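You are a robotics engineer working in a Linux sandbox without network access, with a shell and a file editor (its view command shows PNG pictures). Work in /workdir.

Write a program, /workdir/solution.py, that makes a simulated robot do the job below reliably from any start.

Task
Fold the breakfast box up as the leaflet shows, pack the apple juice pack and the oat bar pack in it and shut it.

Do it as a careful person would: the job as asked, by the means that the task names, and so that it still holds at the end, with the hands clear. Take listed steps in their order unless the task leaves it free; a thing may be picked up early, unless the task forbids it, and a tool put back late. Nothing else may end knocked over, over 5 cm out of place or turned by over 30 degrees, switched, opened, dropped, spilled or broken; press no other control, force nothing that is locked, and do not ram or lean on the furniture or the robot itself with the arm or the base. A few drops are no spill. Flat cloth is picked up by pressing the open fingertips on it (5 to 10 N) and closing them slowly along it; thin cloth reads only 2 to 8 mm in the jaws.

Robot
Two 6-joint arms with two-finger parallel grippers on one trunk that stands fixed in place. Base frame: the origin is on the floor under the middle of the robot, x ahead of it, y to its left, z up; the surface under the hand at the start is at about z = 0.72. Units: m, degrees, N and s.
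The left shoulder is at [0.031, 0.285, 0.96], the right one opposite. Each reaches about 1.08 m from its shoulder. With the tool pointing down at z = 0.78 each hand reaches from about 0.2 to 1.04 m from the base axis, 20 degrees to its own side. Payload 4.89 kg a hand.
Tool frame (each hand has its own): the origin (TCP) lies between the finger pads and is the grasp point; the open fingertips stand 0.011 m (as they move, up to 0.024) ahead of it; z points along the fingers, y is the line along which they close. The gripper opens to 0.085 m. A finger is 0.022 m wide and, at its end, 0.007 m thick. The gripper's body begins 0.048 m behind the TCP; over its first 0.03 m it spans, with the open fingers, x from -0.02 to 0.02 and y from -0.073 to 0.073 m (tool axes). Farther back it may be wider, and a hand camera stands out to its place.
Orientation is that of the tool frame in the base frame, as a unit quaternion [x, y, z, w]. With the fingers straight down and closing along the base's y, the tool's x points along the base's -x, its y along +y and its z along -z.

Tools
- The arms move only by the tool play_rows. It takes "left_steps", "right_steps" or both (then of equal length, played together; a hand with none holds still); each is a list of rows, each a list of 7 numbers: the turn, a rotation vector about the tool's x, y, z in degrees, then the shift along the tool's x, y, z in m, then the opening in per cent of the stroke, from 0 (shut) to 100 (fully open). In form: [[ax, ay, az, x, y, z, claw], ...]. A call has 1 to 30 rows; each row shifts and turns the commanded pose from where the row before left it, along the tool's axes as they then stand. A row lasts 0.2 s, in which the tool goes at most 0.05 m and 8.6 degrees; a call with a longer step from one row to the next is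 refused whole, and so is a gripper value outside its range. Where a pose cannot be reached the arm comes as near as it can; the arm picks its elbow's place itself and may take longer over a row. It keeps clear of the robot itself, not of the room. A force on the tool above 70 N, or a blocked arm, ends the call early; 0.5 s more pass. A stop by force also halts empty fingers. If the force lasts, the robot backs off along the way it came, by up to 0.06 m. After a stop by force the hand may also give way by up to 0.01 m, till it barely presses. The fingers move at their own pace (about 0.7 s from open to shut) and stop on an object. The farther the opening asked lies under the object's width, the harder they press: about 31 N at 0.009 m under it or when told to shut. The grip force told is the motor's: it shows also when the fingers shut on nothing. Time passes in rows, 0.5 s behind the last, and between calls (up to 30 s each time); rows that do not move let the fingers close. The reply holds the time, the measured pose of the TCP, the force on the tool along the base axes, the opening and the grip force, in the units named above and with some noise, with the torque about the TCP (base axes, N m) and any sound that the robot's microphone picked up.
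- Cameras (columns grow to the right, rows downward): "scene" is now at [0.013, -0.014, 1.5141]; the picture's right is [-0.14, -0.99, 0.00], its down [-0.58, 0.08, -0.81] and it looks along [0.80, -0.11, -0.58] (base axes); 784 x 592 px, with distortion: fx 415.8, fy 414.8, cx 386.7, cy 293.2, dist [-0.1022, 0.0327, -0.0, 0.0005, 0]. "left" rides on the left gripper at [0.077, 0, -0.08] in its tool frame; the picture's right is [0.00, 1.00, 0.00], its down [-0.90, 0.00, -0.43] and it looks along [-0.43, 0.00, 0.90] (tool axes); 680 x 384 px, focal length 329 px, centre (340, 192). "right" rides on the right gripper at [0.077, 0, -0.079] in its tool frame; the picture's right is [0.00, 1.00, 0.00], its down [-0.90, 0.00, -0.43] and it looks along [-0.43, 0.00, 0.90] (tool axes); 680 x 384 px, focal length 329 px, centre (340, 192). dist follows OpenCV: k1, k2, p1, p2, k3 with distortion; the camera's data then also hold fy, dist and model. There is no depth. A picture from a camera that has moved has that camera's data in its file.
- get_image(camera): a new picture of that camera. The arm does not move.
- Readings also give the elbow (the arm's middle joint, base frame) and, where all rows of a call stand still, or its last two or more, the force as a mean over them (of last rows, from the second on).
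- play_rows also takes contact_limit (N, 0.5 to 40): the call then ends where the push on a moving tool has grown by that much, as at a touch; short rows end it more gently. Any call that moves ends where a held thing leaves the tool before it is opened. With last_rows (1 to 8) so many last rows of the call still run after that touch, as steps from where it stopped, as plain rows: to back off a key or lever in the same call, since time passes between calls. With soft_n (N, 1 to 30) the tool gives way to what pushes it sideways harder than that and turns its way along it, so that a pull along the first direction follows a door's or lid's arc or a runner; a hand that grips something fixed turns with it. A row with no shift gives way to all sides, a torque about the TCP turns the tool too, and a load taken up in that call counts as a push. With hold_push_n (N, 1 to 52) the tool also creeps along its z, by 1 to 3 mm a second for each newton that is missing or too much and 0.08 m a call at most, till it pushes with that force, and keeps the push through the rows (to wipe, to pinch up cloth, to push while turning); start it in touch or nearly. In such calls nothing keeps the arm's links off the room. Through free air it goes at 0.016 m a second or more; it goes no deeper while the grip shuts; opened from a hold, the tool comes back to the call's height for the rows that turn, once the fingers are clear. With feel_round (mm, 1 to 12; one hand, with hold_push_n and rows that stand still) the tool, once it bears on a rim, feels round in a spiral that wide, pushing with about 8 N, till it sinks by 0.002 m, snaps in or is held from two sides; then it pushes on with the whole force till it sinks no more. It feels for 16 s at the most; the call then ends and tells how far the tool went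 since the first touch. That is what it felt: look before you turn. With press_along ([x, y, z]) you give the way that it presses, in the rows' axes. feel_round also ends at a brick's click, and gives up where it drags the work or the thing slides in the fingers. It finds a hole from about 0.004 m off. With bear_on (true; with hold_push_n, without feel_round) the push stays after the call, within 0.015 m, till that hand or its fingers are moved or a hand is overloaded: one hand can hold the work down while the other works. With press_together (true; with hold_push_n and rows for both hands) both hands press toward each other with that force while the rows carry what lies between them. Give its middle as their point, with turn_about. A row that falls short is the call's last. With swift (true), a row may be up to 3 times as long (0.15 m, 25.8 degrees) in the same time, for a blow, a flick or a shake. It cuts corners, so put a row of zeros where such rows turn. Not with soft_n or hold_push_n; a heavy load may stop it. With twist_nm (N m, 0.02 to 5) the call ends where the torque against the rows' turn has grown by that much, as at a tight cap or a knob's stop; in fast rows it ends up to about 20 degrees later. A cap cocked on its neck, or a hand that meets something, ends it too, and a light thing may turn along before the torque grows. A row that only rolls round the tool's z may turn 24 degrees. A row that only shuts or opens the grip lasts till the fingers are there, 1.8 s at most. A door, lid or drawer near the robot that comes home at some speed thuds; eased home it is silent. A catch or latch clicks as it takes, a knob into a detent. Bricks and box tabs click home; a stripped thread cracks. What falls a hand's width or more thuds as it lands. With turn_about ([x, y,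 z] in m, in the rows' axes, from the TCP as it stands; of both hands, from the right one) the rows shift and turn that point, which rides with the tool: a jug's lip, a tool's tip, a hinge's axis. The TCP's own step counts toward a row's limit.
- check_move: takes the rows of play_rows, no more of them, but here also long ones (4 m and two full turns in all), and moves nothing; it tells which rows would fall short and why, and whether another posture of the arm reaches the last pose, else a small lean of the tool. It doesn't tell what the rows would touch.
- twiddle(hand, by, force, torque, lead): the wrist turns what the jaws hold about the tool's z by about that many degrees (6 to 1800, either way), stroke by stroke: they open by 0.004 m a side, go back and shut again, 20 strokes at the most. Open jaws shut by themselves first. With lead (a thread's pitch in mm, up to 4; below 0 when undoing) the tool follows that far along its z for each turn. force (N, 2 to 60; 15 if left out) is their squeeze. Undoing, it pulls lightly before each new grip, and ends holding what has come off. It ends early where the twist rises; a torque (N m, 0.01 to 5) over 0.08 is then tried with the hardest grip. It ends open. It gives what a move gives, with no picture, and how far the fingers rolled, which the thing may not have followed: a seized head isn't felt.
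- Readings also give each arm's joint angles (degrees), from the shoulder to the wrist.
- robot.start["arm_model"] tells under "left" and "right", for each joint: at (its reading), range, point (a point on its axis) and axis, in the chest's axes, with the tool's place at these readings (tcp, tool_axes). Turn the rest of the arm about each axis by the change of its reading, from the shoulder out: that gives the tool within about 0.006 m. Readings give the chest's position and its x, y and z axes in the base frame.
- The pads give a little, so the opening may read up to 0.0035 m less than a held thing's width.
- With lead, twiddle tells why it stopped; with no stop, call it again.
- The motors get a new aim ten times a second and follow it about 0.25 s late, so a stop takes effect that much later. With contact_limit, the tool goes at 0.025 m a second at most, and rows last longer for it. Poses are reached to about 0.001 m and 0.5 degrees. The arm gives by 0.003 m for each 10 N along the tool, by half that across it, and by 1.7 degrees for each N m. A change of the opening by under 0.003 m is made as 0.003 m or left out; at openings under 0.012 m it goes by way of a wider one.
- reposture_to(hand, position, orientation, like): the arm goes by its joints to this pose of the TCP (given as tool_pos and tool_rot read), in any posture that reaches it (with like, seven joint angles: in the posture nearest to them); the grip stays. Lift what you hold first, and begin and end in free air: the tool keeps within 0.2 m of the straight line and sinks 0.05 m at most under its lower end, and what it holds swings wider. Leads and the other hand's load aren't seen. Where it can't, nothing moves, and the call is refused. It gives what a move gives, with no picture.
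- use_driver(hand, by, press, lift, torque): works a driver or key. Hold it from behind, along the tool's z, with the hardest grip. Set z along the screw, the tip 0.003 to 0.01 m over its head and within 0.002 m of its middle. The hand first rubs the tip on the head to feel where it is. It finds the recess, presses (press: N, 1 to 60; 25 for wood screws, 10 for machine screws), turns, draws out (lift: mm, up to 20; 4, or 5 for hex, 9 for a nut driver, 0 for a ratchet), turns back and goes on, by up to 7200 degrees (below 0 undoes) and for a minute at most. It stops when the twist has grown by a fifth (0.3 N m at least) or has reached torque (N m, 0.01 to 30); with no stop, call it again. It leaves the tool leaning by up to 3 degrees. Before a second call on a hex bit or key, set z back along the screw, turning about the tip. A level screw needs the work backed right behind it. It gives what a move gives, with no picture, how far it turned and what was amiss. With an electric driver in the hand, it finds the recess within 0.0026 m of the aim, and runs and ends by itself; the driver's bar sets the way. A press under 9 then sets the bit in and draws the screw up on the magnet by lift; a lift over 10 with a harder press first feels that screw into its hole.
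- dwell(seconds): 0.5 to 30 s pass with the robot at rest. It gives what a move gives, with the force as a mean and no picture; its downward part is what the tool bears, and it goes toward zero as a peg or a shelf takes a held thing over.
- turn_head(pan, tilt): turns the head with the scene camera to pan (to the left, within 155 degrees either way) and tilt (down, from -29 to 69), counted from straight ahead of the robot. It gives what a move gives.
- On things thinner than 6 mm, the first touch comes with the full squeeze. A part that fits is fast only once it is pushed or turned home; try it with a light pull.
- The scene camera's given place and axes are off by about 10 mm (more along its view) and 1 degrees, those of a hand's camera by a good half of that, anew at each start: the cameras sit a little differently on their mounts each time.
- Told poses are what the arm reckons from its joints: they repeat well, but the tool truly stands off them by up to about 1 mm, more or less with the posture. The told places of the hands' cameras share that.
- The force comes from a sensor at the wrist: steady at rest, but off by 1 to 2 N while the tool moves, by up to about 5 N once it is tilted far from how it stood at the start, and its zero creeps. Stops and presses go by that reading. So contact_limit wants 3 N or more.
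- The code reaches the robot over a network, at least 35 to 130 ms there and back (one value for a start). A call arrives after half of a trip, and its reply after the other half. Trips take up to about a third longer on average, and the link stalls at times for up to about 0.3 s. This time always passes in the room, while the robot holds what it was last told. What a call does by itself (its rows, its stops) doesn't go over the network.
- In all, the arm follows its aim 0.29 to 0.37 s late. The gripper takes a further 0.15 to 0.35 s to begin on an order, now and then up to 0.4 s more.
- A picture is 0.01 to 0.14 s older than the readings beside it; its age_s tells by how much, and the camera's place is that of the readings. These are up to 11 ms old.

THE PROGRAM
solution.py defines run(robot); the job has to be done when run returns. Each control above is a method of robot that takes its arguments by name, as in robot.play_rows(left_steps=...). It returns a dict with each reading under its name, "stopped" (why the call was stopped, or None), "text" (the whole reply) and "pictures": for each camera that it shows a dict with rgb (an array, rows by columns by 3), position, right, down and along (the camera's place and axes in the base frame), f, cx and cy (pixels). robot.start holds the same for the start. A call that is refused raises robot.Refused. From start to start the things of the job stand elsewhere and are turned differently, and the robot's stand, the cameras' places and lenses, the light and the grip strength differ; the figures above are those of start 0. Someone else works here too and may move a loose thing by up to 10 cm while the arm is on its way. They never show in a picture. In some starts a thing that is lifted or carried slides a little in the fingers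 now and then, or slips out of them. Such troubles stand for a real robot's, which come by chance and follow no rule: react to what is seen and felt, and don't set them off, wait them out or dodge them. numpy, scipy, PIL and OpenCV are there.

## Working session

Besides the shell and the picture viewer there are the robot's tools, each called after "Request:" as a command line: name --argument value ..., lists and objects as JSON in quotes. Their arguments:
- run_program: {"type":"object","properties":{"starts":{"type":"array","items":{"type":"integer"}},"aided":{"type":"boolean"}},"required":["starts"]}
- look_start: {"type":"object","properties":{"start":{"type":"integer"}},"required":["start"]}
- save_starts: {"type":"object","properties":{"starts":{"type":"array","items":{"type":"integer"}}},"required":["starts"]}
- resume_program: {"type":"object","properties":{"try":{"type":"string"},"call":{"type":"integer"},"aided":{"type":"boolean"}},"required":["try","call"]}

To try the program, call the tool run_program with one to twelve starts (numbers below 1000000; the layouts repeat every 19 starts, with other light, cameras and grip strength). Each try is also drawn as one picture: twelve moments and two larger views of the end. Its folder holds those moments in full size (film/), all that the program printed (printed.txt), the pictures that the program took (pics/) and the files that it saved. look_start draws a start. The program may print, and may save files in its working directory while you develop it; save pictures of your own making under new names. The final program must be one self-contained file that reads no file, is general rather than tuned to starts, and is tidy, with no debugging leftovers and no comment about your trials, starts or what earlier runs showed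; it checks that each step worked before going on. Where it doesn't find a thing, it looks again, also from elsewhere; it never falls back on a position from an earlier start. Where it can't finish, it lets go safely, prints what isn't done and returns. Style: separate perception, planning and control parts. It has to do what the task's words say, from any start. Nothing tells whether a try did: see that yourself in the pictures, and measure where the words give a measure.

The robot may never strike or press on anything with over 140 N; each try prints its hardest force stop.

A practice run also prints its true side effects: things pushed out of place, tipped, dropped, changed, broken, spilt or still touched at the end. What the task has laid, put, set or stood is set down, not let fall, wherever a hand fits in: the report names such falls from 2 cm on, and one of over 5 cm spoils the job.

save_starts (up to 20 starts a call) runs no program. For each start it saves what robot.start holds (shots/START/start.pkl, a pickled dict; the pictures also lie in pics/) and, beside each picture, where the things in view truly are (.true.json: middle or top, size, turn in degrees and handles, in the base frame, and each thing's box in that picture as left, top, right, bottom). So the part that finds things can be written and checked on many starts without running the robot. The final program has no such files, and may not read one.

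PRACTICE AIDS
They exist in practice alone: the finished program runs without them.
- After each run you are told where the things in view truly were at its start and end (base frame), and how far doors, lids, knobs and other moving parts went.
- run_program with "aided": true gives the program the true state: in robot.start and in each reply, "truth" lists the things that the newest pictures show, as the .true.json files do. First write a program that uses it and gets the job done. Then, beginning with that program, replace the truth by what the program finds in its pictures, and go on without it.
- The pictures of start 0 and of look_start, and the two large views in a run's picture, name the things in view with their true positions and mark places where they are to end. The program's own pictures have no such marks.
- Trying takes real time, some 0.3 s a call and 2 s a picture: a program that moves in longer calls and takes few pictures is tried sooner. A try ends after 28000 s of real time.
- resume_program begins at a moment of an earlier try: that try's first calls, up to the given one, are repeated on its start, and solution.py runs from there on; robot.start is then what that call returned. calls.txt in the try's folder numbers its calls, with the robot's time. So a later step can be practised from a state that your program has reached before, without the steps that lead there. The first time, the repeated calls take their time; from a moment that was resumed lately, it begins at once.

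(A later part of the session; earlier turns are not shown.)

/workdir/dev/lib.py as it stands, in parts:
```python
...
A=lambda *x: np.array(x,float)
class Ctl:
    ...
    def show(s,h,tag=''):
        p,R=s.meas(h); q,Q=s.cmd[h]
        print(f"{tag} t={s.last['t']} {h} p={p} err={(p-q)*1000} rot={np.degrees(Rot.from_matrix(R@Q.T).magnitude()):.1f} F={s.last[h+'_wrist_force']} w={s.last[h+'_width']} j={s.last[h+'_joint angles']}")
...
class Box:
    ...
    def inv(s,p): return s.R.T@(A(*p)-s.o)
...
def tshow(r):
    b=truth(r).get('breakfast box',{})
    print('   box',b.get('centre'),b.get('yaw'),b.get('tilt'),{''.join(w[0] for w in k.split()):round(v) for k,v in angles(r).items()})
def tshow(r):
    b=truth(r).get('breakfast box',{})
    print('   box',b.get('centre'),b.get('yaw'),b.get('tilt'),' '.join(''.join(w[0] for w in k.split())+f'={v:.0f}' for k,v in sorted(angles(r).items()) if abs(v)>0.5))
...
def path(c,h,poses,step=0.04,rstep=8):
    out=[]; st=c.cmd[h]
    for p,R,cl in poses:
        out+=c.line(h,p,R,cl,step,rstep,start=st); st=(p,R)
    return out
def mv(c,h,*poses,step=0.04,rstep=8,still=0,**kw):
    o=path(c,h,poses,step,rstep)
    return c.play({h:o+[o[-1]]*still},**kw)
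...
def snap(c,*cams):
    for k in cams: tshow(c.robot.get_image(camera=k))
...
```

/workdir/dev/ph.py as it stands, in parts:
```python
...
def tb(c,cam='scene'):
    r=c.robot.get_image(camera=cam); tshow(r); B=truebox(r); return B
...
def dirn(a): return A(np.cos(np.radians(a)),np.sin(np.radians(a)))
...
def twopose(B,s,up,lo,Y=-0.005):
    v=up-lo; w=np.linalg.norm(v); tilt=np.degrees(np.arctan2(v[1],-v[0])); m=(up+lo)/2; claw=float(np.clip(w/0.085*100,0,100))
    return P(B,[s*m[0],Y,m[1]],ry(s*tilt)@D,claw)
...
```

Request:
resume_program --try "031_start17" --call 92 --aided true

```text
start 17: the program ran to its end; ended at 174 s after 10 calls; force stops 0; side effects: togo is still touched; picture: runs/032_start17/film.png
truly, at the start (base frame, m): breakfast box middle [0.597, 0.054, 0.721], turned -90.0 degrees; apple juice pack middle [0.688, 0.334, 0.736], turned 81.0 degrees; breakfast box inside top [0.601, 0.054, 0.723], turned -90.0 degrees; oat bar pack middle [0.837, -0.156, 0.729], turned 22.0 degrees; green hopper middle [0.64, 0.515, 0.767], turned -83.0 degrees; breakfast box right inner wall middle [0.596, -0.149, 0.721], turned to 0.0 degrees (shut 90.0, open 0.0); breakfast box right wall top middle [0.596, -0.112, 0.721], turned to 0.0 degrees (shut 90.0, open 0.0); hopper lid middle [0.535, 0.5, 0.733], turned -80.0 degrees; breakfast box left inner wall middle [0.598, 0.257, 0.721], turned to 0.0 degrees (shut 90.0, open 0.0); breakfast box right outer wall middle [0.596, -0.074, 0.721], turned to -0.0 degrees (shut 90.0, open 0.0); chute middle [0.63, 0.62, 0.762], turned -85.0 degrees; breakfast box left wall top middle [0.598, 0.22, 0.721], turned to 0.0 degrees (shut 90.0, open 0.0); breakfast box right back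 ear middle [0.688, -0.063, 0.721], turned to 0.0 degrees (shut 90.0, open 0.0); breakfast box right front ear middle [0.504, -0.062, 0.721], turned to -0.0 degrees (shut 90.0, open 0.0); paddle wheel middle [0.531, 0.603, 0.738], turned 8.0 degrees; breakfast box left outer wall middle [0.598, 0.182, 0.721], turned to -0.0 degrees (shut 90.0, open 0.0)
truly, at the end (base frame, m): breakfast box middle [0.484, 0.0, 0.721], turned -88.0 degrees; apple juice pack middle [0.688, 0.334, 0.736], turned 81.0 degrees; breakfast box inside top [0.488, 0.0, 0.723], turned -88.0 degrees; breakfast box right inner wall middle [0.487, -0.104, 0.795], turned to 66.6 degrees (shut 90.0, open 0.0); breakfast box back wall middle [0.547, 0.002, 0.756], turned to 83.1 degrees (shut 90.0, open 0.0); breakfast box front wall middle [0.422, -0.002, 0.756], turned to 86.1 degrees (shut 90.0, open 0.0); breakfast box right wall top middle [0.487, -0.136, 0.779], turned to 40.8 degrees (shut 90.0, open 0.0); breakfast box left outer wall middle [0.48, 0.128, 0.721], turned to 0.0 degrees (shut 90.0, open 0.0); breakfast box right front ear middle [0.451, -0.092, 0.756], turned to 86.8 degrees (shut 90.0, open 0.0); breakfast box right back ear middle [0.523, -0.092, 0.758], turned to 83.4 degrees (shut 90.0, open 0.0); breakfast box left front ear middle [0.403, 0.109, 0.754], turned to -36.9 degrees (shut 90.0, open 0.0); breakfast box right outer wall middle [0.487, -0.115, 0.749], turned to 51.5 degrees (shut 90.0, open 0.0); breakfast box right lid wing middle [0.59, -0.105, 0.835], turned to 0.0 degrees (shut 90.0, open 0.0); breakfast box left wall top middle [0.479, 0.166, 0.722], turned to 0.1 degrees (shut 90.0, open 0.0); breakfast box lid middle [0.587, 0.003, 0.835], turned to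 -31.6 degrees (shut 90.0, open 0.0); breakfast box left inner wall middle [0.478, 0.203, 0.722], turned to -0.0 degrees (shut 90.0, open 0.0)
truly, parts that move: breakfast box right inner wall turns from 90 (shut) to 0 (open) degrees: 0 at the start, 0 to 111.9 on the way, 66.6 at the end; breakfast box right wall top turns from 90 (shut) to 0 (open) degrees: 0 at the start, 0 to 74.6 on the way, 40.8 at the end; breakfast box left inner wall turns from 90 (shut) to 0 (open) degrees: 0 at the start, 0 to 0 on the way, -0 at the end; breakfast box right outer wall turns from 90 (shut) to 0 (open) degrees: -0 at the start, -0 to 90.4 on the way, 51.5 at the end; breakfast box left wall top turns from 90 (shut) to 0 (open) degrees: 0 at the start, 0 to 0.1 on the way, 0.1 at the end; breakfast box right back ear turns from 90 (shut) to 0 (open) degrees: 0 at the start, -36.5 to 143.7 on the way, 83.4 at the end; breakfast box right front ear turns from 90 (shut) to 0 (open) degrees: -0 at the start, -36.9 to 149.1 on the way, 86.8 at the end; breakfast box left outer wall turns from 90 (shut) to 0 (open) degrees: -0 at the start, -0 to -0 on the way, 0 at the end
 t=164.1 r p=[ 0.4786 -0.0905  0.7712] e=[-0.1  0.   2. ] r=0.0 F=[1.3, -3.1, 4.7] w=0.0092
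   box [0.483, 0.0, 0.721] -88.0 0 bw=83 fw=86 lfe=-37 l=-32 rbe=90 rfe=90 riw=112 row=90 rwt=68
 t=165.4 r p=[ 0.4786 -0.0904  0.7711] e=[-0.1  0.1  3.9] r=0.1 F=[-1.0, -4.2, 11.7] w=0.0092
   box [0.483, 0.0, 0.721] -88.0 0 bw=83 fw=86 lfe=-37 l=-32 rbe=90 rfe=90 riw=112 row=90 rwt=68
 t=166.7 r p=[ 0.4786 -0.0904  0.771 ] e=[-0.1  0.1  5.8] r=0.2 F=[-1.5, -4.0, 12.7] w=0.0092
   box [0.483, 0.0, 0.721] -88.0 0 bw=83 fw=86 lfe=-37 l=-32 rbe=90 rfe=90 riw=112 row=90 rwt=68
 t=168.1 r p=[ 0.4786 -0.0903  0.771 ] e=[-0.1  0.2  7.8] r=0.2 F=[-2.8, -4.7, 18.5] w=0.0092
   box [0.483, 0.0, 0.721] -88.0 0 bw=83 fw=86 lfe=-37 l=-32 rbe=90 rfe=90 riw=112 row=90 rwt=68
 t=169.4 r p=[ 0.4786 -0.0903  0.7709] e=[-0.1  0.2  9.7] r=0.3 F=[-4.7, -5.9, 26.8] w=0.0092
   box [0.483, 0.0, 0.721] -88.0 0 bw=83 fw=86 lfe=-37 l=-32 rbe=90 rfe=90 riw=112 row=90 rwt=68
   box [0.483, 0.0, 0.721] -88.0 0 bw=83 fw=86 lfe=-37 l=-32 rbe=90 rfe=90 riw=112 row=90 rwt=68
   box [0.484, 0.0, 0.721] -88.0 0 bw=83 fw=86 lfe=-37 l=-32 rbe=83 rfe=87 riw=67 row=52 rwt=41
   box [0.484, 0.0, 0.721] -88.0 0 bw=83 fw=86 lfe=-37 l=-32 rbe=83 rfe=87 riw=67 row=52 rwt=41
```

```bash
cd /workdir && cat >> dev/ph.py <<'E'

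def rollpose(B,s,be,out=0.0945,Y=-0.003):
    r=np.interp(be,[0,45,80,110,150,172],[0.052,0.042,0.028,0.028,0.036,0.045])
    a1=np.interp(be,[0,28,85,130,180],[0,14,68,85,90])
    h2=A(0.0932,0.0706)+0.0068*dirn(90+a1); up=h2+r*dirn(90+be)-0.0015*dirn(180+be)
    tilt=np.interp(be,[45,90,120,150],[58,32,14,0])
    if be<45: return twopose(B,s,up,up-np.interp(be,[0,45],[0.072,0.064])*dirn(180-58),Y)
    return twopose(B,s,up,A(out,up[1]-(out-up[0])*np.tan(np.radians(tilt))),Y)
E
cat > solution.py <<'E'
import sys,os,time,pickle
sys.path.insert(0,'/workdir/dev')
from ph import *
def run(robot):
    c=Ctl(robot); c.claw['left']=25; B=tb(c); h='right'; s=1
    for bes in ((10,20,30,45,52,60,68,76,84,92),(100,108,114,120),(126,132,138,144,150),(155,160,165),(169,173)):
        mv(c,h,*[rollpose(B,s,b) for b in bes],step=0.005); c.show(h); tshow(c.last)
    snap(c,'right')
    p,R,cl=rollpose(B,s,173); q=B.inv(p); p=B.p(0.0945-0.005,q[1],q[2]-0.002)
    mv(c,h,(p,R,7),step=0.0007,still=2); c.show(h); tshow(c.last)
    mv(c,h,(p-[0,0,0.006],R,7),step=0.001); c.show(h); tshow(c.last); p=c.cmd[h][0]
    mv(c,'right',(p,R,30),still=5); mv(c,'right',(p+[0,0,0.09],R,36)); snap(c,'scene','right')
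E
```

```text
(no output)
```

Request:
resume_program --try "031_start17" --call 83 --aided true

```text
start 17: the program ran to its end; ended at 171 s after 13 calls; force stops 0; side effects: togo is still touched; picture: runs/033_start17/film.png
truly, at the start (base frame, m): breakfast box middle [0.597, 0.054, 0.721], turned -90.0 degrees; apple juice pack middle [0.688, 0.334, 0.736], turned 81.0 degrees; breakfast box inside top [0.601, 0.054, 0.723], turned -90.0 degrees; oat bar pack middle [0.837, -0.156, 0.729], turned 22.0 degrees; green hopper middle [0.64, 0.515, 0.767], turned -83.0 degrees; breakfast box right inner wall middle [0.596, -0.149, 0.721], turned to 0.0 degrees (shut 90.0, open 0.0); breakfast box right wall top middle [0.596, -0.112, 0.721], turned to 0.0 degrees (shut 90.0, open 0.0); hopper lid middle [0.535, 0.5, 0.733], turned -80.0 degrees; breakfast box left inner wall middle [0.598, 0.257, 0.721], turned to 0.0 degrees (shut 90.0, open 0.0); breakfast box right outer wall middle [0.596, -0.074, 0.721], turned to -0.0 degrees (shut 90.0, open 0.0); chute middle [0.63, 0.62, 0.762], turned -85.0 degrees; breakfast box left wall top middle [0.598, 0.22, 0.721], turned to 0.0 degrees (shut 90.0, open 0.0); breakfast box right back ear middle [0.688, -0.063, 0.721], turned to 0.0 degrees (shut 90.0, open 0.0); breakfast box right front ear middle [0.504, -0.062, 0.721], turned to -0.0 degrees (shut 90.0, open 0.0); paddle wheel middle [0.531, 0.603, 0.738], turned 8.0 degrees; breakfast box left outer wall middle [0.598, 0.182, 0.721], turned to -0.0 degrees (shut 90.0, open 0.0)
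truly, at the end (base frame, m): breakfast box middle [0.484, 0.0, 0.721], turned -88.0 degrees; apple juice pack middle [0.688, 0.334, 0.736], turned 81.0 degrees; breakfast box inside top [0.488, 0.0, 0.723], turned -88.0 degrees; breakfast box right inner wall middle [0.487, -0.104, 0.794], turned to 57.6 degrees (shut 90.0, open 0.0); breakfast box back wall middle [0.546, 0.002, 0.756], turned to 84.2 degrees (shut 90.0, open 0.0); breakfast box front wall middle [0.422, -0.002, 0.756], turned to 85.2 degrees (shut 90.0, open 0.0); breakfast box right wall top middle [0.488, -0.136, 0.779], turned to 49.6 degrees (shut 90.0, open 0.0); breakfast box left outer wall middle [0.48, 0.128, 0.721], turned to 0.0 degrees (shut 90.0, open 0.0); breakfast box right front ear middle [0.451, -0.093, 0.757], turned to 86.8 degrees (shut 90.0, open 0.0); breakfast box right back ear middle [0.523, -0.092, 0.757], turned to 83.4 degrees (shut 90.0, open 0.0); breakfast box right outer wall middle [0.487, -0.115, 0.748], turned to 50.9 degrees (shut 90.0, open 0.0); breakfast box left front ear middle [0.403, 0.108, 0.753], turned to -36.9 degrees (shut 90.0, open 0.0); breakfast box right lid wing middle [0.588, -0.105, 0.836], turned to 0.0 degrees (shut 90.0, open 0.0); breakfast box left wall top middle [0.478, 0.166, 0.722], turned to 0.1 degrees (shut 90.0, open 0.0); breakfast box lid middle [0.584, 0.003, 0.836], turned to -31.6 degrees (shut 90.0, open 0.0); breakfast box left inner wall middle [0.477, 0.203, 0.722], turned to -0.0 degrees (shut 90.0, open 0.0)
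truly, parts that move: breakfast box right inner wall turns from 90 (shut) to 0 (open) degrees: 0 at the start, 0 to 102.1 on the way, 57.6 at the end; breakfast box right wall top turns from 90 (shut) to 0 (open) degrees: 0 at the start, 0 to 88.6 on the way, 49.6 at the end; breakfast box left inner wall turns from 90 (shut) to 0 (open) degrees: 0 at the start, 0 to 0 on the way, -0 at the end; breakfast box right outer wall turns from 90 (shut) to 0 (open) degrees: -0 at the start, -0 to 90.8 on the way, 50.9 at the end; breakfast box left wall top turns from 90 (shut) to 0 (open) degrees: 0 at the start, 0 to 0.1 on the way, 0.1 at the end; breakfast box right back ear turns from 90 (shut) to 0 (open) degrees: 0 at the start, -36.5 to 143.7 on the way, 83.4 at the end; breakfast box right front ear turns from 90 (shut) to 0 (open) degrees: -0 at the start, -36.9 to 149.1 on the way, 86.8 at the end; breakfast box left outer wall turns from 90 (shut) to 0 (open) degrees: -0 at the start, -0 to -0 on the way, 0 at the end
   box [0.483, 0.0, 0.721] -88.0 0 bw=82 fw=86 lfe=-37 l=-32 rbe=88 rfe=89 riw=6 row=85 rwt=6
  STOP stopped in row 16 (right hand): the held thing left the tool; the commanded pose is now the measured one
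 t=153.2 r p=[ 0.4833 -0.088   0.8033] e=[0. 0. 0.] r=0.0 F=[1.4, 1.2, 3.4] w=0.0405
   box [0.483, 0.0, 0.721] -88.0 0 bw=82 fw=85 lfe=-37 l=-32 rbe=94 rfe=97 riw=11 row=91 rwt=74
 t=155.3 r p=[ 0.4832 -0.0827  0.795 ] e=[ 0.3 -0.2 -0.1] r=0.4 F=[0.0, 0.1, 3.8] w=0.036
   box [0.483, 0.0, 0.721] -88.0 0 bw=83 fw=85 lfe=-37 l=-32 rbe=93 rfe=90 riw=36 row=90 rwt=82
 t=158.0 r p=[ 0.4827 -0.081   0.7825] e=[-0.1 -0.1 -1. ] r=0.1 F=[-1.3, -0.5, 0.7] w=0.0293
   box [0.483, 0.0, 0.721] -88.0 0 bw=84 fw=85 lfe=-37 l=-32 rbe=90 rfe=89 riw=65 row=89 rwt=84
 t=159.3 r p=[ 0.4832 -0.0843  0.7762] e=[0.3 0.  2.4] r=0.4 F=[-1.6, -1.5, 9.2] w=0.0205
   box [0.483, 0.0, 0.721] -88.0 0 bw=84 fw=85 lfe=-37 l=-32 rbe=92 rfe=90 riw=75 row=90 rwt=89
 t=161.0 r p=[ 0.4836 -0.0859  0.7759] e=[0.6 1.1 6.2] r=0.5 F=[-3.5, -0.4, 15.8] w=0.0195
   box [0.484, 0.0, 0.721] -88.0 0 bw=84 fw=85 lfe=-37 l=-32 rbe=89 rfe=89 riw=77 row=89 rwt=88
   box [0.484, 0.0, 0.721] -88.0 0 bw=84 fw=85 lfe=-37 l=-32 rbe=89 rfe=89 riw=77 row=89 rwt=88
 t=163.7 r p=[ 0.4837 -0.0867  0.7758] e=[0.6 2.9 8.1] r=0.8 F=[-4.7, 4.1, 20.6] w=0.018
   box [0.484, 0.0, 0.721] -88.0 0 bw=84 fw=85 lfe=-37 l=-32 rbe=89 rfe=89 riw=84 row=89 rwt=84
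 t=165.8 r p=[ 0.4837 -0.0868  0.7758] e=[ 0.6  2.8 14.1] r=0.7 F=[-8.9, 2.2, 39.0] w=0.018
   box [0.484, 0.0, 0.721] -88.0 0 bw=84 fw=85 lfe=-37 l=-32 rbe=89 rfe=89 riw=85 row=89 rwt=83
   box [0.484, 0.0, 0.721] -88.0 0 bw=84 fw=85 lfe=-37 l=-32 rbe=83 rfe=87 riw=58 row=51 rwt=50
   box [0.484, 0.0, 0.721] -88.0 0 bw=84 fw=85 lfe=-37 l=-32 rbe=83 rfe=87 riw=58 row=51 rwt=50
```

```bash
cd /workdir; ls; ls dev runs | head -80; cat dev/lib.py
```

```text
dev
pics
runs
shots
solution.py
start0
tmp
dev:
__pycache__
lib.py
model.py
mont.py
ph.py
t1.py
t2.py

runs:
002_start0
003_start17
004_start17
005_start17
006_start17
007_start17
008_start17
009_start17
010_start17
011_start17
012_start17
013_start17
014_start17
015_start17
016_start17
017_start17
018_start17
019_start17
020_start17
021_start17
022_start17
023_start17
024_start10
024_start16
024_start3
024_start5
025_start17
026_start17
027_start17
028_start17
029_start17
030_start17
031_start17
032_start17
033_start17
import numpy as np, time, os, sys
from scipy.spatial.transform import Rotation as Rot
np.set_printoptions(precision=4,suppress=True,linewidth=200)
def rx(a): return Rot.from_euler('x',a,degrees=True).as_matrix()
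def ry(a): return Rot.from_euler('y',a,degrees=True).as_matrix()
def rz(a): return Rot.from_euler('z',a,degrees=True).as_matrix()
DOWN=np.diag([-1.,1,-1])
A=lambda *x: np.array(x,float)
class Ctl:
    def __init__(s,robot):
        s.robot=robot; s.last=robot.start; s.cmd={}; s.claw={}
        for h in ('left','right'):
            s.sync(h); s.claw[h]=float(np.clip(s.last[h+'_width']/0.085*100,0,100))
            if s.claw[h]<2: s.claw[h]=0.
            if s.claw[h]>98: s.claw[h]=100.
    def meas(s,h): return np.array(s.last[h+'_tool_pos']),Rot.from_quat(s.last[h+'_tool_rot']).as_matrix()
    def sync(s,h): s.cmd[h]=s.meas(h)
    def rows(s,h,poses):
        p,R=s.cmd[h]; out=[]
        for q,Q,c in poses:
            out.append([*map(float,Rot.from_matrix(R.T@Q).as_rotvec(degrees=True)),*map(float,R.T@(q-p)),float(c)])
            p,R=q,Q
        return out
    def play(s,paths,**kw):
        n=max(len(v) for v in paths.values())
        paths={h:v+[v[-1]]*(n-len(v)) for h,v in paths.items()}
        for i in range(0,n,30):
            a={h+'_steps':s.rows(h,v[i:i+30]) for h,v in paths.items()}
            s.last=s.robot.play_rows(**a,**kw)
            for h,v in paths.items():
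                q,Q,c=v[i:i+30][-1]; s.cmd[h]=(q,Q); s.claw[h]=c
            for l in s.last['text'].split('\n'):
                if l.split(':')[0] not in s.last and not l.startswith('stopped'): print('  NOTE',l)
            for k in s.last:
                if 'sound' in k or 'hear' in k: print('  SOUND',k,s.last[k])
            if s.last['stopped']:
                ('as much as was asked' in s.last['stopped']) or print('  STOP',s.last['stopped'][:140])
                for h in paths: s.sync(h)
                return False
            if 'short' in s.last['text']:
                print('  SHORT',[l[:200] for l in s.last['text'].split('\n') if 'short' in l])
                for h in paths: s.sync(h)
                return False
        return True
    def line(s,h,q,Q=None,claw=None,step=0.04,rstep=8,start=None,n=None):
        p,R=start or s.cmd[h]; Q=R if Q is None else Q; q=np.array(q,float)
        c=s.claw[h] if claw is None else claw
        w=Rot.from_matrix(R.T@Q).as_rotvec()
        n=n or max(1,int(np.ceil(max(np.linalg.norm(q-p)/step,np.degrees(np.linalg.norm(w))/rstep))))
        return [(p+(q-p)*t,R@Rot.from_rotvec(w*t).as_matrix(),c) for t in np.arange(1,n+1)/n]
    def go(s,h,q,Q=None,claw=None,step=0.04,rstep=8,**kw):
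        return s.play({h:s.line(h,q,Q,claw,step,rstep)},**kw)
    def show(s,h,tag=''):
        p,R=s.meas(h); q,Q=s.cmd[h]
        print(f"{tag} t={s.last['t']} {h} p={p} err={(p-q)*1000} rot={np.degrees(Rot.from_matrix(R@Q.T).magnitude()):.1f} F={s.last[h+'_wrist_force']} w={s.last[h+'_width']} j={s.last[h+'_joint angles']}")
def truth(r):
    return {t['name'].replace('breakfast box ',''):t for t in r['truth']} if isinstance(r.get('truth'),list) else {t['name'].replace('breakfast box ',''):t for t in r['truth']['things']}
def angles(r):
    return {k:t['now'] for k,t in truth(r).items() if 'now' in t}
TIP=0.0237
def ori(z,x):
    z=np.array(z,float); z/=np.linalg.norm(z); x=np.array(x,float); x=x-z*(x@z); x/=np.linalg.norm(x)
    return np.column_stack([x,np.cross(z,x),z])
class Box:
    def __init__(s,c,yaw): s.o=A(c[0],c[1],0.72); s.R=rz(yaw)
    def p(s,*v): return s.o+s.R@A(*v)
    def pose(s,pt,R,tool=(0,0,TIP)):
        Q=s.R@R; return s.o+s.R@A(*pt)-Q@A(*tool),Q
    def inv(s,p): return s.R.T@(A(*p)-s.o)
def truebox(r):
    T=truth(r); b=T['breakfast box']; yaw=b['yaw']
    if 'left inner wall' in T and 'right inner wall' in T and abs(T['left outer wall']['now'])<2:
        v=A(*T['right inner wall']['handles'][0])-T['left inner wall']['handles'][0]; yaw=np.degrees(np.arctan2(v[1],v[0]))
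    return Box(b['centre'],yaw)
def tshow(r):
    b=truth(r).get('breakfast box',{})
    print('   box',b.get('centre'),b.get('yaw'),b.get('tilt'),{''.join(w[0] for w in k.split()):round(v) for k,v in angles(r).items()})
def tshow(r):
    b=truth(r).get('breakfast box',{})
    print('   box',b.get('centre'),b.get('yaw'),b.get('tilt'),' '.join(''.join(w[0] for w in k.split())+f'={v:.0f}' for k,v in sorted(angles(r).items()) if abs(v)>0.5))
def _show(s,h,tag=''):
    p,R=s.meas(h); q,Q=s.cmd[h]
    print(f"{tag} t={s.last['t']} {h[0]} p={p} e={((p-q)*1000).round(1)} r={np.degrees(Rot.from_matrix(R@Q.T).magnitude()):.1f} F={s.last[h+'_wrist_force']} w={s.last[h+'_width']}")
Ctl.show=_show

def hold(c,B,h,pt,R,claw=0,tool=(0,0,TIP),force=20):
    c.go(h,*B.pose([pt[0],pt[1],0.015],R,tool),claw=claw)
    c.go(h,*B.pose([pt[0],pt[1],-0.002],R,tool),step=0.004,contact_limit=4)
    c.last=c.robot.play_rows(**{h+'_steps':[[0]*6+[claw]]*5},hold_push_n=force,bear_on=True,press_along=list(c.cmd[h][1].T@A(0,0,-1))); c.sync(h); c.show(h,'hold')

def tipz(claw): return 0.0237-0.013*(claw/100)**2.5
def P(B,pt,R,claw=0,tool=None):
    return (*B.pose(pt,R,tool if tool is not None else (0,0,tipz(claw))),claw)
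def path(c,h,poses,step=0.04,rstep=8):
    out=[]; st=c.cmd[h]
    for p,R,cl in poses:
        out+=c.line(h,p,R,cl,step,rstep,start=st); st=(p,R)
    return out
def mv(c,h,*poses,step=0.04,rstep=8,still=0,**kw):
    o=path(c,h,poses,step,rstep)
    return c.play({h:o+[o[-1]]*still},**kw)
def press(c,h,force=20,n=4):
    c.last=c.robot.play_rows(**{h+'_steps':[[0]*6+[c.claw[h]]]*n},hold_push_n=force,bear_on=True,press_along=list(c.cmd[h][1].T@A(0,0,-1))); c.sync(h)
def release(c,h,dz=0.02):
    c.go(h,c.cmd[h][0]+[0,0,dz]); c.sync(h)
def hold(c,B,h,pt,R,force=25):
    mv(c,h,P(B,[pt[0],pt[1],0.015],R))
    mv(c,h,P(B,[pt[0],pt[1],0.0],R),step=0.004,contact_limit=4)
    press(c,h,force); c.show(h,'hold')
def snap(c,*cams):
    for k in cams: tshow(c.robot.get_image(camera=k))
_play=Ctl.play
```

```bash
cd /workdir; cat dev/ph.py; cat solution.py
```

```text
from lib import *
D=ori([0,0,-1],[0,-1,0])
def tb(c,cam='scene'):
    r=c.robot.get_image(camera=cam); tshow(r); B=truebox(r); return B
def drag(c,B,G,pts=((-0.13,0.02),(0.13,0.02))):
    H=('left','right')
    c.play({h:path(c,h,[P(B,[*p,0.015],D)])+path(c,h,[P(B,[*p,0.015],D)])[-1:] for h,p in zip(H,pts)})
    c.play({h:path(c,h,[P(B,[*p,0.0],D)],0.004) for h,p in zip(H,pts)})
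    G2=Box(B.o+(G.o-B.o)*1.15,-90)
    c.play({h:c.line(h,*P(G2,[*p,0.0],D),n=int(np.linalg.norm(G2.o-B.o)/0.01)+2) for h,p in zip(H,pts)})
    c.play({h:path(c,h,[P(G2,[*p,0.03],D)]) for h,p in zip(H,pts)})
def corner(th,k=0.5,extra=0.012):
    a=np.radians(th); b=a*(1+k); return A(0.059+0.069*np.cos(a)+(0.1145+extra)*np.cos(b),0.069*np.sin(a)+(0.1145+extra)*np.sin(b))
R1=ry(55)@D
RL=rx(15)@ry(-25)@ori([0,0,-1],[-1,0,0])
def seesaw(c,B):
    c.play({'left':path(c,'left',[P(B,[-0.0,-0.078,0.03],RL)]),'right':path(c,'right',[P(B,[0.13,0.1,0.12],D),P(B,[0.13,0.262,0.075],R1)])})
    mv(c,'left',P(B,[0,-0.078,0.009],RL))
    mv(c,'left',P(B,[0,-0.078,-0.0125],RL),step=0.003); c.show('left'); tshow(c.last)
    mv(c,'right',P(B,[0.06,0.25,0.075],R1),P(B,[0.06,0.238,0.075],R1))
    mv(c,'left',P(B,[0,-0.078,0.012],RL),step=0.003); tshow(c.last)
    mv(c,'left',P(B,[0,-0.078,0.04],RL),P(B,[-0.045,-0.01,0.04],RL),P(B,[-0.045,-0.01,0.025],RL)); snap(c,'scene')
    mv(c,'left',P(B,[-0.045,-0.01,0.006],RL),step=0.003); c.show('left'); tshow(c.last)
    press(c,'left',25); c.show('left'); tshow(c.last)
def turn(c,h,pivot,axis,deg,n):
    p,R=c.cmd[h]; out=[]
    for t in np.arange(1,n+1)/n:
        Q=Rot.from_rotvec(A(*axis)*np.radians(deg*t)).as_matrix(); out.append((pivot+Q@(p-pivot),Q@R,c.claw[h]))
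    return out
def seesaw(c,B,edge):
    RC=ori([0,0,-1],[-1,0,0]); cl=50
    c.play({'left':path(c,'left',[P(B,[-0.03,-0.029,0.02],RC,cl)]),'right':path(c,'right',[P(B,[0.13,0.1,0.12],D),P(B,[0.12,0.262,0.055],R1)])})
    mv(c,'left',P(B,[-0.03,-0.029,0.001],RC,cl),step=0.004); c.show('left')
    press(c,'left',12,3); c.show('left'); tshow(c.last)
    piv=B.p(0,edge,0); ax=B.R[:,0]
    c.play({'left':turn(c,'left',piv,ax,22,6)},hold_push_n=12,bear_on=True); c.show('left'); tshow(c.last)
    mv(c,'right',P(B,[0.06,0.246,0.05],R1)); tshow(c.last)
    c.play({'left':turn(c,'left',piv,ax,-22,6)},hold_push_n=25,bear_on=True); c.show('left'); c.show('right'); tshow(c.last)
def wall(sg,th,r,off=0.0015):
    t=np.radians(th); return sg*(0.059+r*np.cos(t)+off*np.sin(t)),0.0015+r*np.sin(t)-off*np.cos(t)
RB=rz(8)@R1
def backpose(B,th,X=0.06):
    t=np.radians(th); rho=np.interp(th,[80,112],[0.19,0.105])
    off=0.0015+0.011*np.sin(t)+(0.026*np.cos(t) if th<90 else -0.0055*np.cos(t))
    return P(B,[X,*wall(1,th,rho,off)],RB)
def back2(c,B):
    mv(c,'right',*[backpose(B,t) for t in (80,65,50,38)]); snap(c,'scene')
    RC=c.cmd['left'][1]
    release(c,'left',0.03)
    H=rx(46)@D
    mv(c,'left',P(B,[0,-0.01,0.035],H,60),P(B,[0,-0.01,0.015],H,60))
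    mv(c,'left',P(B,[0,-0.01,0.009],H,60),step=0.003); c.show('left')
    press(c,'left',25); c.show('left'); B=tb(c)
    for ths in ((50,60,70,80,88),(96,104,112),(118,123),(127,)):
        mv(c,'right',*[backpose(B,t) for t in ths],step=0.03); c.show('right'); tshow(c.last)
    c.robot.dwell(seconds=2.5); snap(c,'scene')
    mv(c,'right',*[backpose(B,t) for t in (118,108,98,88,78,66)],P(B,[0.13,0.16,0.17],RB),step=0.04); snap(c,'scene')
    return B

def touch(pt,n,R,claw=0,back=0.0):
    """box-frame pose whose foremost fingertip corner lies in the plane through pt with normal n"""
    n=A(*n); n=n/np.linalg.norm(n); w=0.0425*claw/100+0.0065
    lead=abs(n@R[:,0])*0.011+abs(n@R[:,1])*w
    return A(*pt)-n*(lead+back)
RF=ry(10)@rx(35)@D
def frontpose(B,th,X=0.03):
    t=np.radians(th); n=A(0,np.sin(t),np.cos(t))
    if th<55: return P(B,A(X,*wall(-1,th,0.0683))+0.017*RF[:,2]+0.012*RF[:,0],RF)
    return P(B,touch([X,*wall(-1,th,0.051)],n,RF),RF)
def front(c,B):
    mv(c,'left',(c.cmd['left'][0]+[0,0,0.03],c.cmd['left'][1],c.claw['left']+6)); c.sync('left')
    H=rx(3)@ry(-22)@D
    p,R,_=frontpose(B,0)
    c.play({'left':path(c,'left',[P(B,[-0.025,0.032,0.04],H,0),P(B,[-0.025,0.032,0.012],H,0)]),'right':path(c,'right',[P(B,[0.22,0.0,0.17],ry(30)@D),P(B,[0.06,-0.15,0.06],RF),(p-0.04*R[:,2]+0.005*R[:,0],R,0),(p+0.005*R[:,0],R,0)])})
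    mv(c,'left',P(B,[-0.025,0.032,0.003],H,0),step=0.003)
    press(c,'left',25); c.show('left'); B=tb(c)
    for ths in (range(0,41,10),range(50,91,10),(100,110,118,125),(130,135),(140,145),(150,155)):
        mv(c,'right',*[frontpose(B,t) for t in ths],step=0.03); c.show('right'); tshow(c.last)
    c.robot.dwell(seconds=2.5); snap(c,'scene')
    mv(c,'right',*[frontpose(B,t) for t in (145,130,115,100,85,70)],P(B,[0.06,-0.13,0.09],RF)); snap(c,'scene','right')

def drag2(c,B,G,pts=((-0.13,0.02),(0.13,0.02)),over=1.15):
    H=('left','right')
    c.play({h:path(c,h,[P(B,[*p,0.06],D),P(B,[*p,0.015],D)]) for h,p in zip(H,pts)})
    c.play({h:path(c,h,[P(B,[*p,0.0],D)],0.004) for h,p in zip(H,pts)})
    y0=np.degrees(np.arctan2(B.R[1,0],B.R[0,0])); y1=np.degrees(np.arctan2(G.R[1,0],G.R[0,0])); dy=(y1-y0+180)%360-180
    n=int(max(np.linalg.norm(G.o-B.o)/0.01,abs(dy)/3))+2
    S=[Box(B.o+(G.o-B.o)*over*t,y0+dy*over*t) for t in np.arange(1,n+1)/n]
    c.play({h:[P(s,[*p,0.0],D) for s in S] for h,p in zip(H,pts)})
    c.play({h:path(c,h,[P(S[-1],[*p,0.03],D)]) for h,p in zip(H,pts)})

def lerpR(x,xs,Rs):
    from scipy.spatial.transform import Slerp
    return Slerp(xs,Rot.from_matrix(np.array(Rs)))(np.clip(x,xs[0],xs[-1])).as_matrix()
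def wallpush(B,sg,th,r,X,R):
    t=np.radians(th); n=A(0,-sg*np.sin(t),np.cos(t))
    return P(B,touch([X,*wall(sg,th,r)],n,R),R)
RB2=rx(-40)@ry(55)@D; RB3=rx(-38)@ry(25)@D
def backpath(B):
    a=[backpose(B,t,0.065) for t in (50,60,70,80)]
    a+=[wallpush(B,1,88,0.15,0.07,RB),wallpush(B,1,90,0.11,0.07,rx(-22)@RB),wallpush(B,1,92,0.06,0.07,RB2),wallpush(B,1,100,0.052,0.05,RB3)]
    return a
def backover(B,th): return wallpush(B,1,th,0.052,0.05,RB3)
HB=rx(24)@D
def lift(c,h,dz=0.03):
    p,R=c.cmd[h]
    if not mv(c,h,(p+[0,0,dz],R,c.claw[h]+(6 if c.claw[h]>0 else 0))): mv(c,h,(p+[0,0,dz],R,c.claw[h]))
    c.sync(h)
def holdat(c,B,h,pt,R,claw,force=25,above=0.03):
    lead=0.011*abs(R[2,0])+(0.0065+0.0425*claw/100)*abs(R[2,1])
    mv(c,h,P(B,[*pt,above],R,claw),P(B,[*pt,0.012+lead],R,claw))
    mv(c,h,P(B,[*pt,0.002+lead],R,claw),step=0.004)
    press(c,h,force); c.show(h,'hold')
def back3(c,B):
    mv(c,'right',*[backpose(B,t) for t in (80,65,50,38)])
    lift(c,'left'); holdat(c,B,'left',(0.01,-0.02),HB,60); B=tb(c)
    mv(c,'right',*backpath(B),step=0.03); c.show('right'); tshow(c.last)
    for ths in ((110,120,130),(138,145),(150,155)):
        mv(c,'right',*[backover(B,t) for t in ths],step=0.03); c.show('right'); tshow(c.last)
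    c.robot.dwell(seconds=6); snap(c,'scene')
    mv(c,'right',*[backover(B,t) for t in (145,130,115,100,85,75)],P(B,[0.17,0.12,0.08],RB3),P(B,[0.22,0.06,0.15],ry(30)@D)); snap(c,'scene')
def earR(s,tilt=50): return ry(s*tilt)@D
def earpose(B,s,e,ph,r=0.04,z=0.022,lean=0.001):
    t=np.radians(ph); d=A(s*np.cos(t),-e*np.sin(t),0); n=A(-s*np.sin(t),-e*np.cos(t),0); R=earR(s)
    return P(B,touch(A(s*0.0899,e*(0.059+lean),z)+r*d,n,R,back=0.0015),R)

def front3(c,B):
    lift(c,'left')
    H=rx(3)@ry(-22)@D
    p,R,_=frontpose(B,0)
    c.play({'left':path(c,'left',[P(B,[-0.025,0.03,0.04],H,0)]),'right':path(c,'right',[P(B,[0.22,-0.05,0.15],ry(30)@D),P(B,[0.06,-0.15,0.06],RF),(p-0.04*R[:,2]+0.005*R[:,0],R,0),(p+0.005*R[:,0],R,0)])})
    holdat(c,B,'left',(-0.025,0.03),H,0); B=tb(c)
    for ths in (range(0,91,10),(100,110,118,125,130,135),(140,145,150,155),(160,)):
        mv(c,'right',*[frontpose(B,t) for t in ths],step=0.03); c.show('right'); tshow(c.last)
    c.robot.dwell(seconds=6); snap(c,'scene')
    mv(c,'right',*[frontpose(B,t) for t in (145,130,115,100,85,70)],P(B,[0.06,-0.13,0.09],RF),P(B,[0.18,-0.11,0.09],earR(1))); snap(c,'scene')
def ears(c,B,s,top=146):
    h='right' if s>0 else 'left'; o='left' if s>0 else 'right'
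    for e in (-1,1):
        p,R,_=earpose(B,s,e,-58)
        mv(c,h,P(B,[s*0.19,e*0.05,0.085],earR(s)),P(B,[s*0.16,e*0.12,0.07],earR(s)),(p,R,0))
        mv(c,h,*[earpose(B,s,e,t) for t in (-40,-25,-10,5,20,35,50,65,80,95,110,122,134,top)],step=0.03); c.show(h); tshow(c.last)
        c.robot.dwell(seconds=6); snap(c,'scene')
        mv(c,h,*[earpose(B,s,e,t) for t in (130,110,90,70)],P(B,[s*0.17,e*0.03,0.05],earR(s))); snap(c,'scene')

def HS(s): return ry(-s*10)@ori([0,0,-1],[-s,0,0])
def dirn(a): return A(np.cos(np.radians(a)),np.sin(np.radians(a)))
def liftpose(B,s,al,r=0.128,Y=-0.055,skew=12):
    R=rz(-s*skew)@ry(s*55)@D; q=A(0.0932,0.0015)+r*dirn(al)-0.007*dirn(al+90)
    return P(B,[s*q[0],Y,q[1]],R)
def twopose(B,s,up,lo,Y=-0.005):
    v=up-lo; w=np.linalg.norm(v); tilt=np.degrees(np.arctan2(v[1],-v[0])); m=(up+lo)/2; claw=float(np.clip(w/0.085*100,0,100))
    return P(B,[s*m[0],Y,m[1]],ry(s*tilt)@D,claw)
def raisepose(B,s,al,w=0.072,Y=-0.005):
    up=A(0.0932,0.0015)+0.124*dirn(al)-0.004*dirn(al+90)
    return twopose(B,s,up,up-w*dirn(180-58),Y)
def rollpose(B,s,be,out=0.0945,r=0.048):
    h2=A(0.0932,0.0706)+0.0068*dirn(90+be/2); up=h2+r*dirn(90+be)-0.0015*dirn(180+be)
    if be<45: return twopose(B,s,up,up-0.072*dirn(180-58))
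    lo=A(out,np.interp(be,[45,70,90,120,145],[0.05,0.045,0.042,0.036,0.0335]))
    if be>145: up[1]=lo[1]=max(up[1],0.028)
    return twopose(B,s,up,lo)
def side(c,B,s):
    h='right' if s>0 else 'left'; R=rz(-s*12)@ry(s*55)@D
    mv(c,h,P(B,[s*0.27,-0.058,0.04],R),P(B,[s*0.258,-0.058,-0.012],R),P(B,[s*0.222,-0.055,-0.029],R))
    mv(c,h,*[liftpose(B,s,a) for a in (-5,5,15,25,35,45)],step=0.02); c.show(h); tshow(c.last)
    mv(c,h,liftpose(B,s,55,0.124,-0.005,0),step=0.02); snap(c,'scene')
    mv(c,h,*[raisepose(B,s,55+k,0.012*k) for k in (1,2,3,4,5,6)],still=2); c.show(h); tshow(c.last)
    for al in ((70,80),(90,)):
        mv(c,h,*[raisepose(B,s,a) for a in al],step=0.015); c.show(h); tshow(c.last)
    for bes in ((10,20,30,45),(52,60,68,76),(84,92,100,108),(114,120,126,132,138),(144,150,156,162)):
        mv(c,h,*[rollpose(B,s,b) for b in bes],step=0.01); c.show(h); tshow(c.last)
        if bes[0] in (52,114): snap(c,'scene',h)

def corners(c,h,B):
    p,R=c.meas(h); return np.array([B.inv(p+R@A(x,y,TIP)) for x in (-.011,.011) for y in (-.0065,.0065)])
def wallangle(c,h,B,sg):
    q=corners(c,h,B); u=sg*q[:,1]-0.059; z=q[:,2]-0.0015
    return (np.degrees(np.arctan2(z,u)+np.arcsin(0.0015/np.hypot(u,z)))).max()
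def overfold(c,B,h,sg,pose,start,goal,name):
    t=start
    for i in range(6):
        mv(c,h,pose(t),step=0.004,still=1); a=wallangle(c,h,B,sg); print(f'   cmd {t:.0f} est {a:.1f} true',angles(c.last).get(name),c.last[h+'_wrist_force'])
        if a>goal-1 or np.linalg.norm(c.last[h+'_wrist_force'])>40: break
        t+=min(goal-a,6)
    c.robot.dwell(seconds=5); snap(c,'scene')
def front4(c,B,goal=156):
    lift(c,'left')
    H=rx(3)@ry(-22)@D
    p,R,_=frontpose(B,0)
    c.play({'left':path(c,'left',[P(B,[-0.025,0.03,0.04],H,0)]),'right':path(c,'right',[P(B,[0.22,-0.05,0.15],ry(30)@D),P(B,[0.06,-0.15,0.06],RF),(p-0.04*R[:,2]+0.005*R[:,0],R,0),(p+0.005*R[:,0],R,0)])})
    holdat(c,B,'left',(-0.025,0.03),H,0); B=tb(c)
    mv(c,'right',*[frontpose(B,t) for t in (*range(0,141,10),150)],step=0.03); B=tb(c)
    overfold(c,B,'right',-1,lambda t:frontpose(B,t),160,goal,'front wall')
    mv(c,'right',*[frontpose(B,t) for t in (160,145,130,115,100,85)],P(B,[0.04,-0.09,0.1],RF),P(B,[0.18,-0.05,0.11],ry(30)@D)); snap(c,'scene')

def yawof(B): return np.degrees(np.arctan2(B.R[1,0],B.R[0,0]))
def shove(c,B,G,h,pt,R,claw,over=1.15):
    lead=0.011*abs(R[2,0])+(0.0065+0.0425*claw/100)*abs(R[2,1])
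    mv(c,h,P(B,[*pt,0.012+lead],R,claw))
    mv(c,h,P(B,[*pt,0.0+lead],R,claw),step=0.004)
    dy=(yawof(G)-yawof(B)+180)%360-180; n=int(max(np.linalg.norm(G.o-B.o)/0.01,abs(dy)/3))+2
    c.play({h:[P(Box(B.o+(G.o-B.o)*over*t,yawof(B)+dy*over*t),[*pt,lead],R,claw) for t in np.arange(1,n+1)/n]})

def earR(s,tilt=50): return ry(s*tilt)@D
def earpose(B,s,e,ph,r=0.04,z=0.022,lean=0.001):
    tilt=np.interp(ph,[10,60],[58,50]) if e>0 else 42
    R=earR(s,tilt)
    if ph<0: return P(B,[s*0.128,e*(0.0725+lean-0.054*np.sin(np.radians(ph))),0.026],R)
    t=np.radians(ph); d=A(s*np.cos(t),-e*np.sin(t),0); n=A(-s*np.sin(t),-e*np.cos(t),0)
    return P(B,touch(A(s*0.0899,e*(0.059+lean),np.interp(ph,[10,60],[0.026,z]))+r*d,n,R,back=0.0015),R)
def ears(c,B,s,top=148):
    h='right' if s>0 else 'left'
    for e in (-1,1):
        p,R,_=earpose(B,s,e,-55); Rb=B.R.T@R
        mv(c,h,P(B,[s*0.19,e*0.04,0.06],Rb),P(B,[s*0.175,e*0.118,0.055],Rb),(p,R,0))
        mv(c,h,*[earpose(B,s,e,t) for t in (-30,-15,0,10,20,35,50,65,80,95,110,122,134,top)],step=0.03); tshow(c.last)
        c.robot.dwell(seconds=5)
        mv(c,h,*[earpose(B,s,e,t) for t in (130,110,90,70)],P(B,[s*0.17,e*0.03,0.05],earR(s))); tshow(c.last)
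def side(c,B,s):
    h='right' if s>0 else 'left'; R=rz(-s*12)@ry(s*55)@D
    mv(c,h,P(B,[s*0.27,-0.058,0.04],R),P(B,[s*0.262,-0.058,0.02],R))
    assert mv(c,h,P(B,[s*0.256,-0.058,-0.012],R),P(B,[s*0.222,-0.055,-0.029],R),step=0.005,contact_limit=10)
    mv(c,h,*[liftpose(B,s,a) for a in (-5,5,15,25,35,45)],liftpose(B,s,55,0.124,-0.005,0),step=0.02); tshow(c.last)
    mv(c,h,*[raisepose(B,s,55+k,0.012*k) for k in (1,2,3,4,5,6)],still=2)
    mv(c,h,*[raisepose(B,s,a) for a in (70,80,90)],step=0.015); tshow(c.last)
    for bes in ((10,20,30,45),(52,60,68,76),(84,92,100,108),(114,120,126,132,138),(144,150,156,162)):
        mv(c,h,*[rollpose(B,s,b) for b in bes],step=0.01); c.show(h); tshow(c.last)
        if bes[0] in (84,144): snap(c,h)

def rollpose(B,s,be,out=0.0945,Y=-0.003):
    r=np.interp(be,[0,45,80,110,150,172],[0.052,0.042,0.028,0.028,0.036,0.045])
    a1=np.interp(be,[0,28,85,130,180],[0,14,68,85,90])
    h2=A(0.0932,0.0706)+0.0068*dirn(90+a1); up=h2+r*dirn(90+be)-0.0015*dirn(180+be)
    tilt=np.interp(be,[45,90,120,150],[58,32,14,0])
    if be<45: return twopose(B,s,up,up-np.interp(be,[0,45],[0.072,0.064])*dirn(180-58),Y)
    return twopose(B,s,up,A(out,up[1]-(out-up[0])*np.tan(np.radians(tilt))),Y)
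import sys,os,time,pickle
sys.path.insert(0,'/workdir/dev')
from ph import *
def run(robot):
    c=Ctl(robot); c.claw['left']=25; B=tb(c); h='right'; s=1
    for bes in ((10,20,30,45,52,60,68,76,84,92),(100,108,114,120),(126,132,138,144,150),(155,160,165),(169,173)):
        mv(c,h,*[rollpose(B,s,b) for b in bes],step=0.005); c.show(h); tshow(c.last)
    snap(c,'right')
    p,R,cl=rollpose(B,s,173); q=B.inv(p); p=B.p(0.0945-0.005,q[1],q[2]-0.002)
    mv(c,h,(p,R,7),step=0.0007,still=2); c.show(h); tshow(c.last)
    mv(c,h,(p-[0,0,0.006],R,7),step=0.001); c.show(h); tshow(c.last); p=c.cmd[h][0]
    mv(c,'right',(p,R,30),still=5); mv(c,'right',(p+[0,0,0.09],R,36)); snap(c,'scene','right')
```

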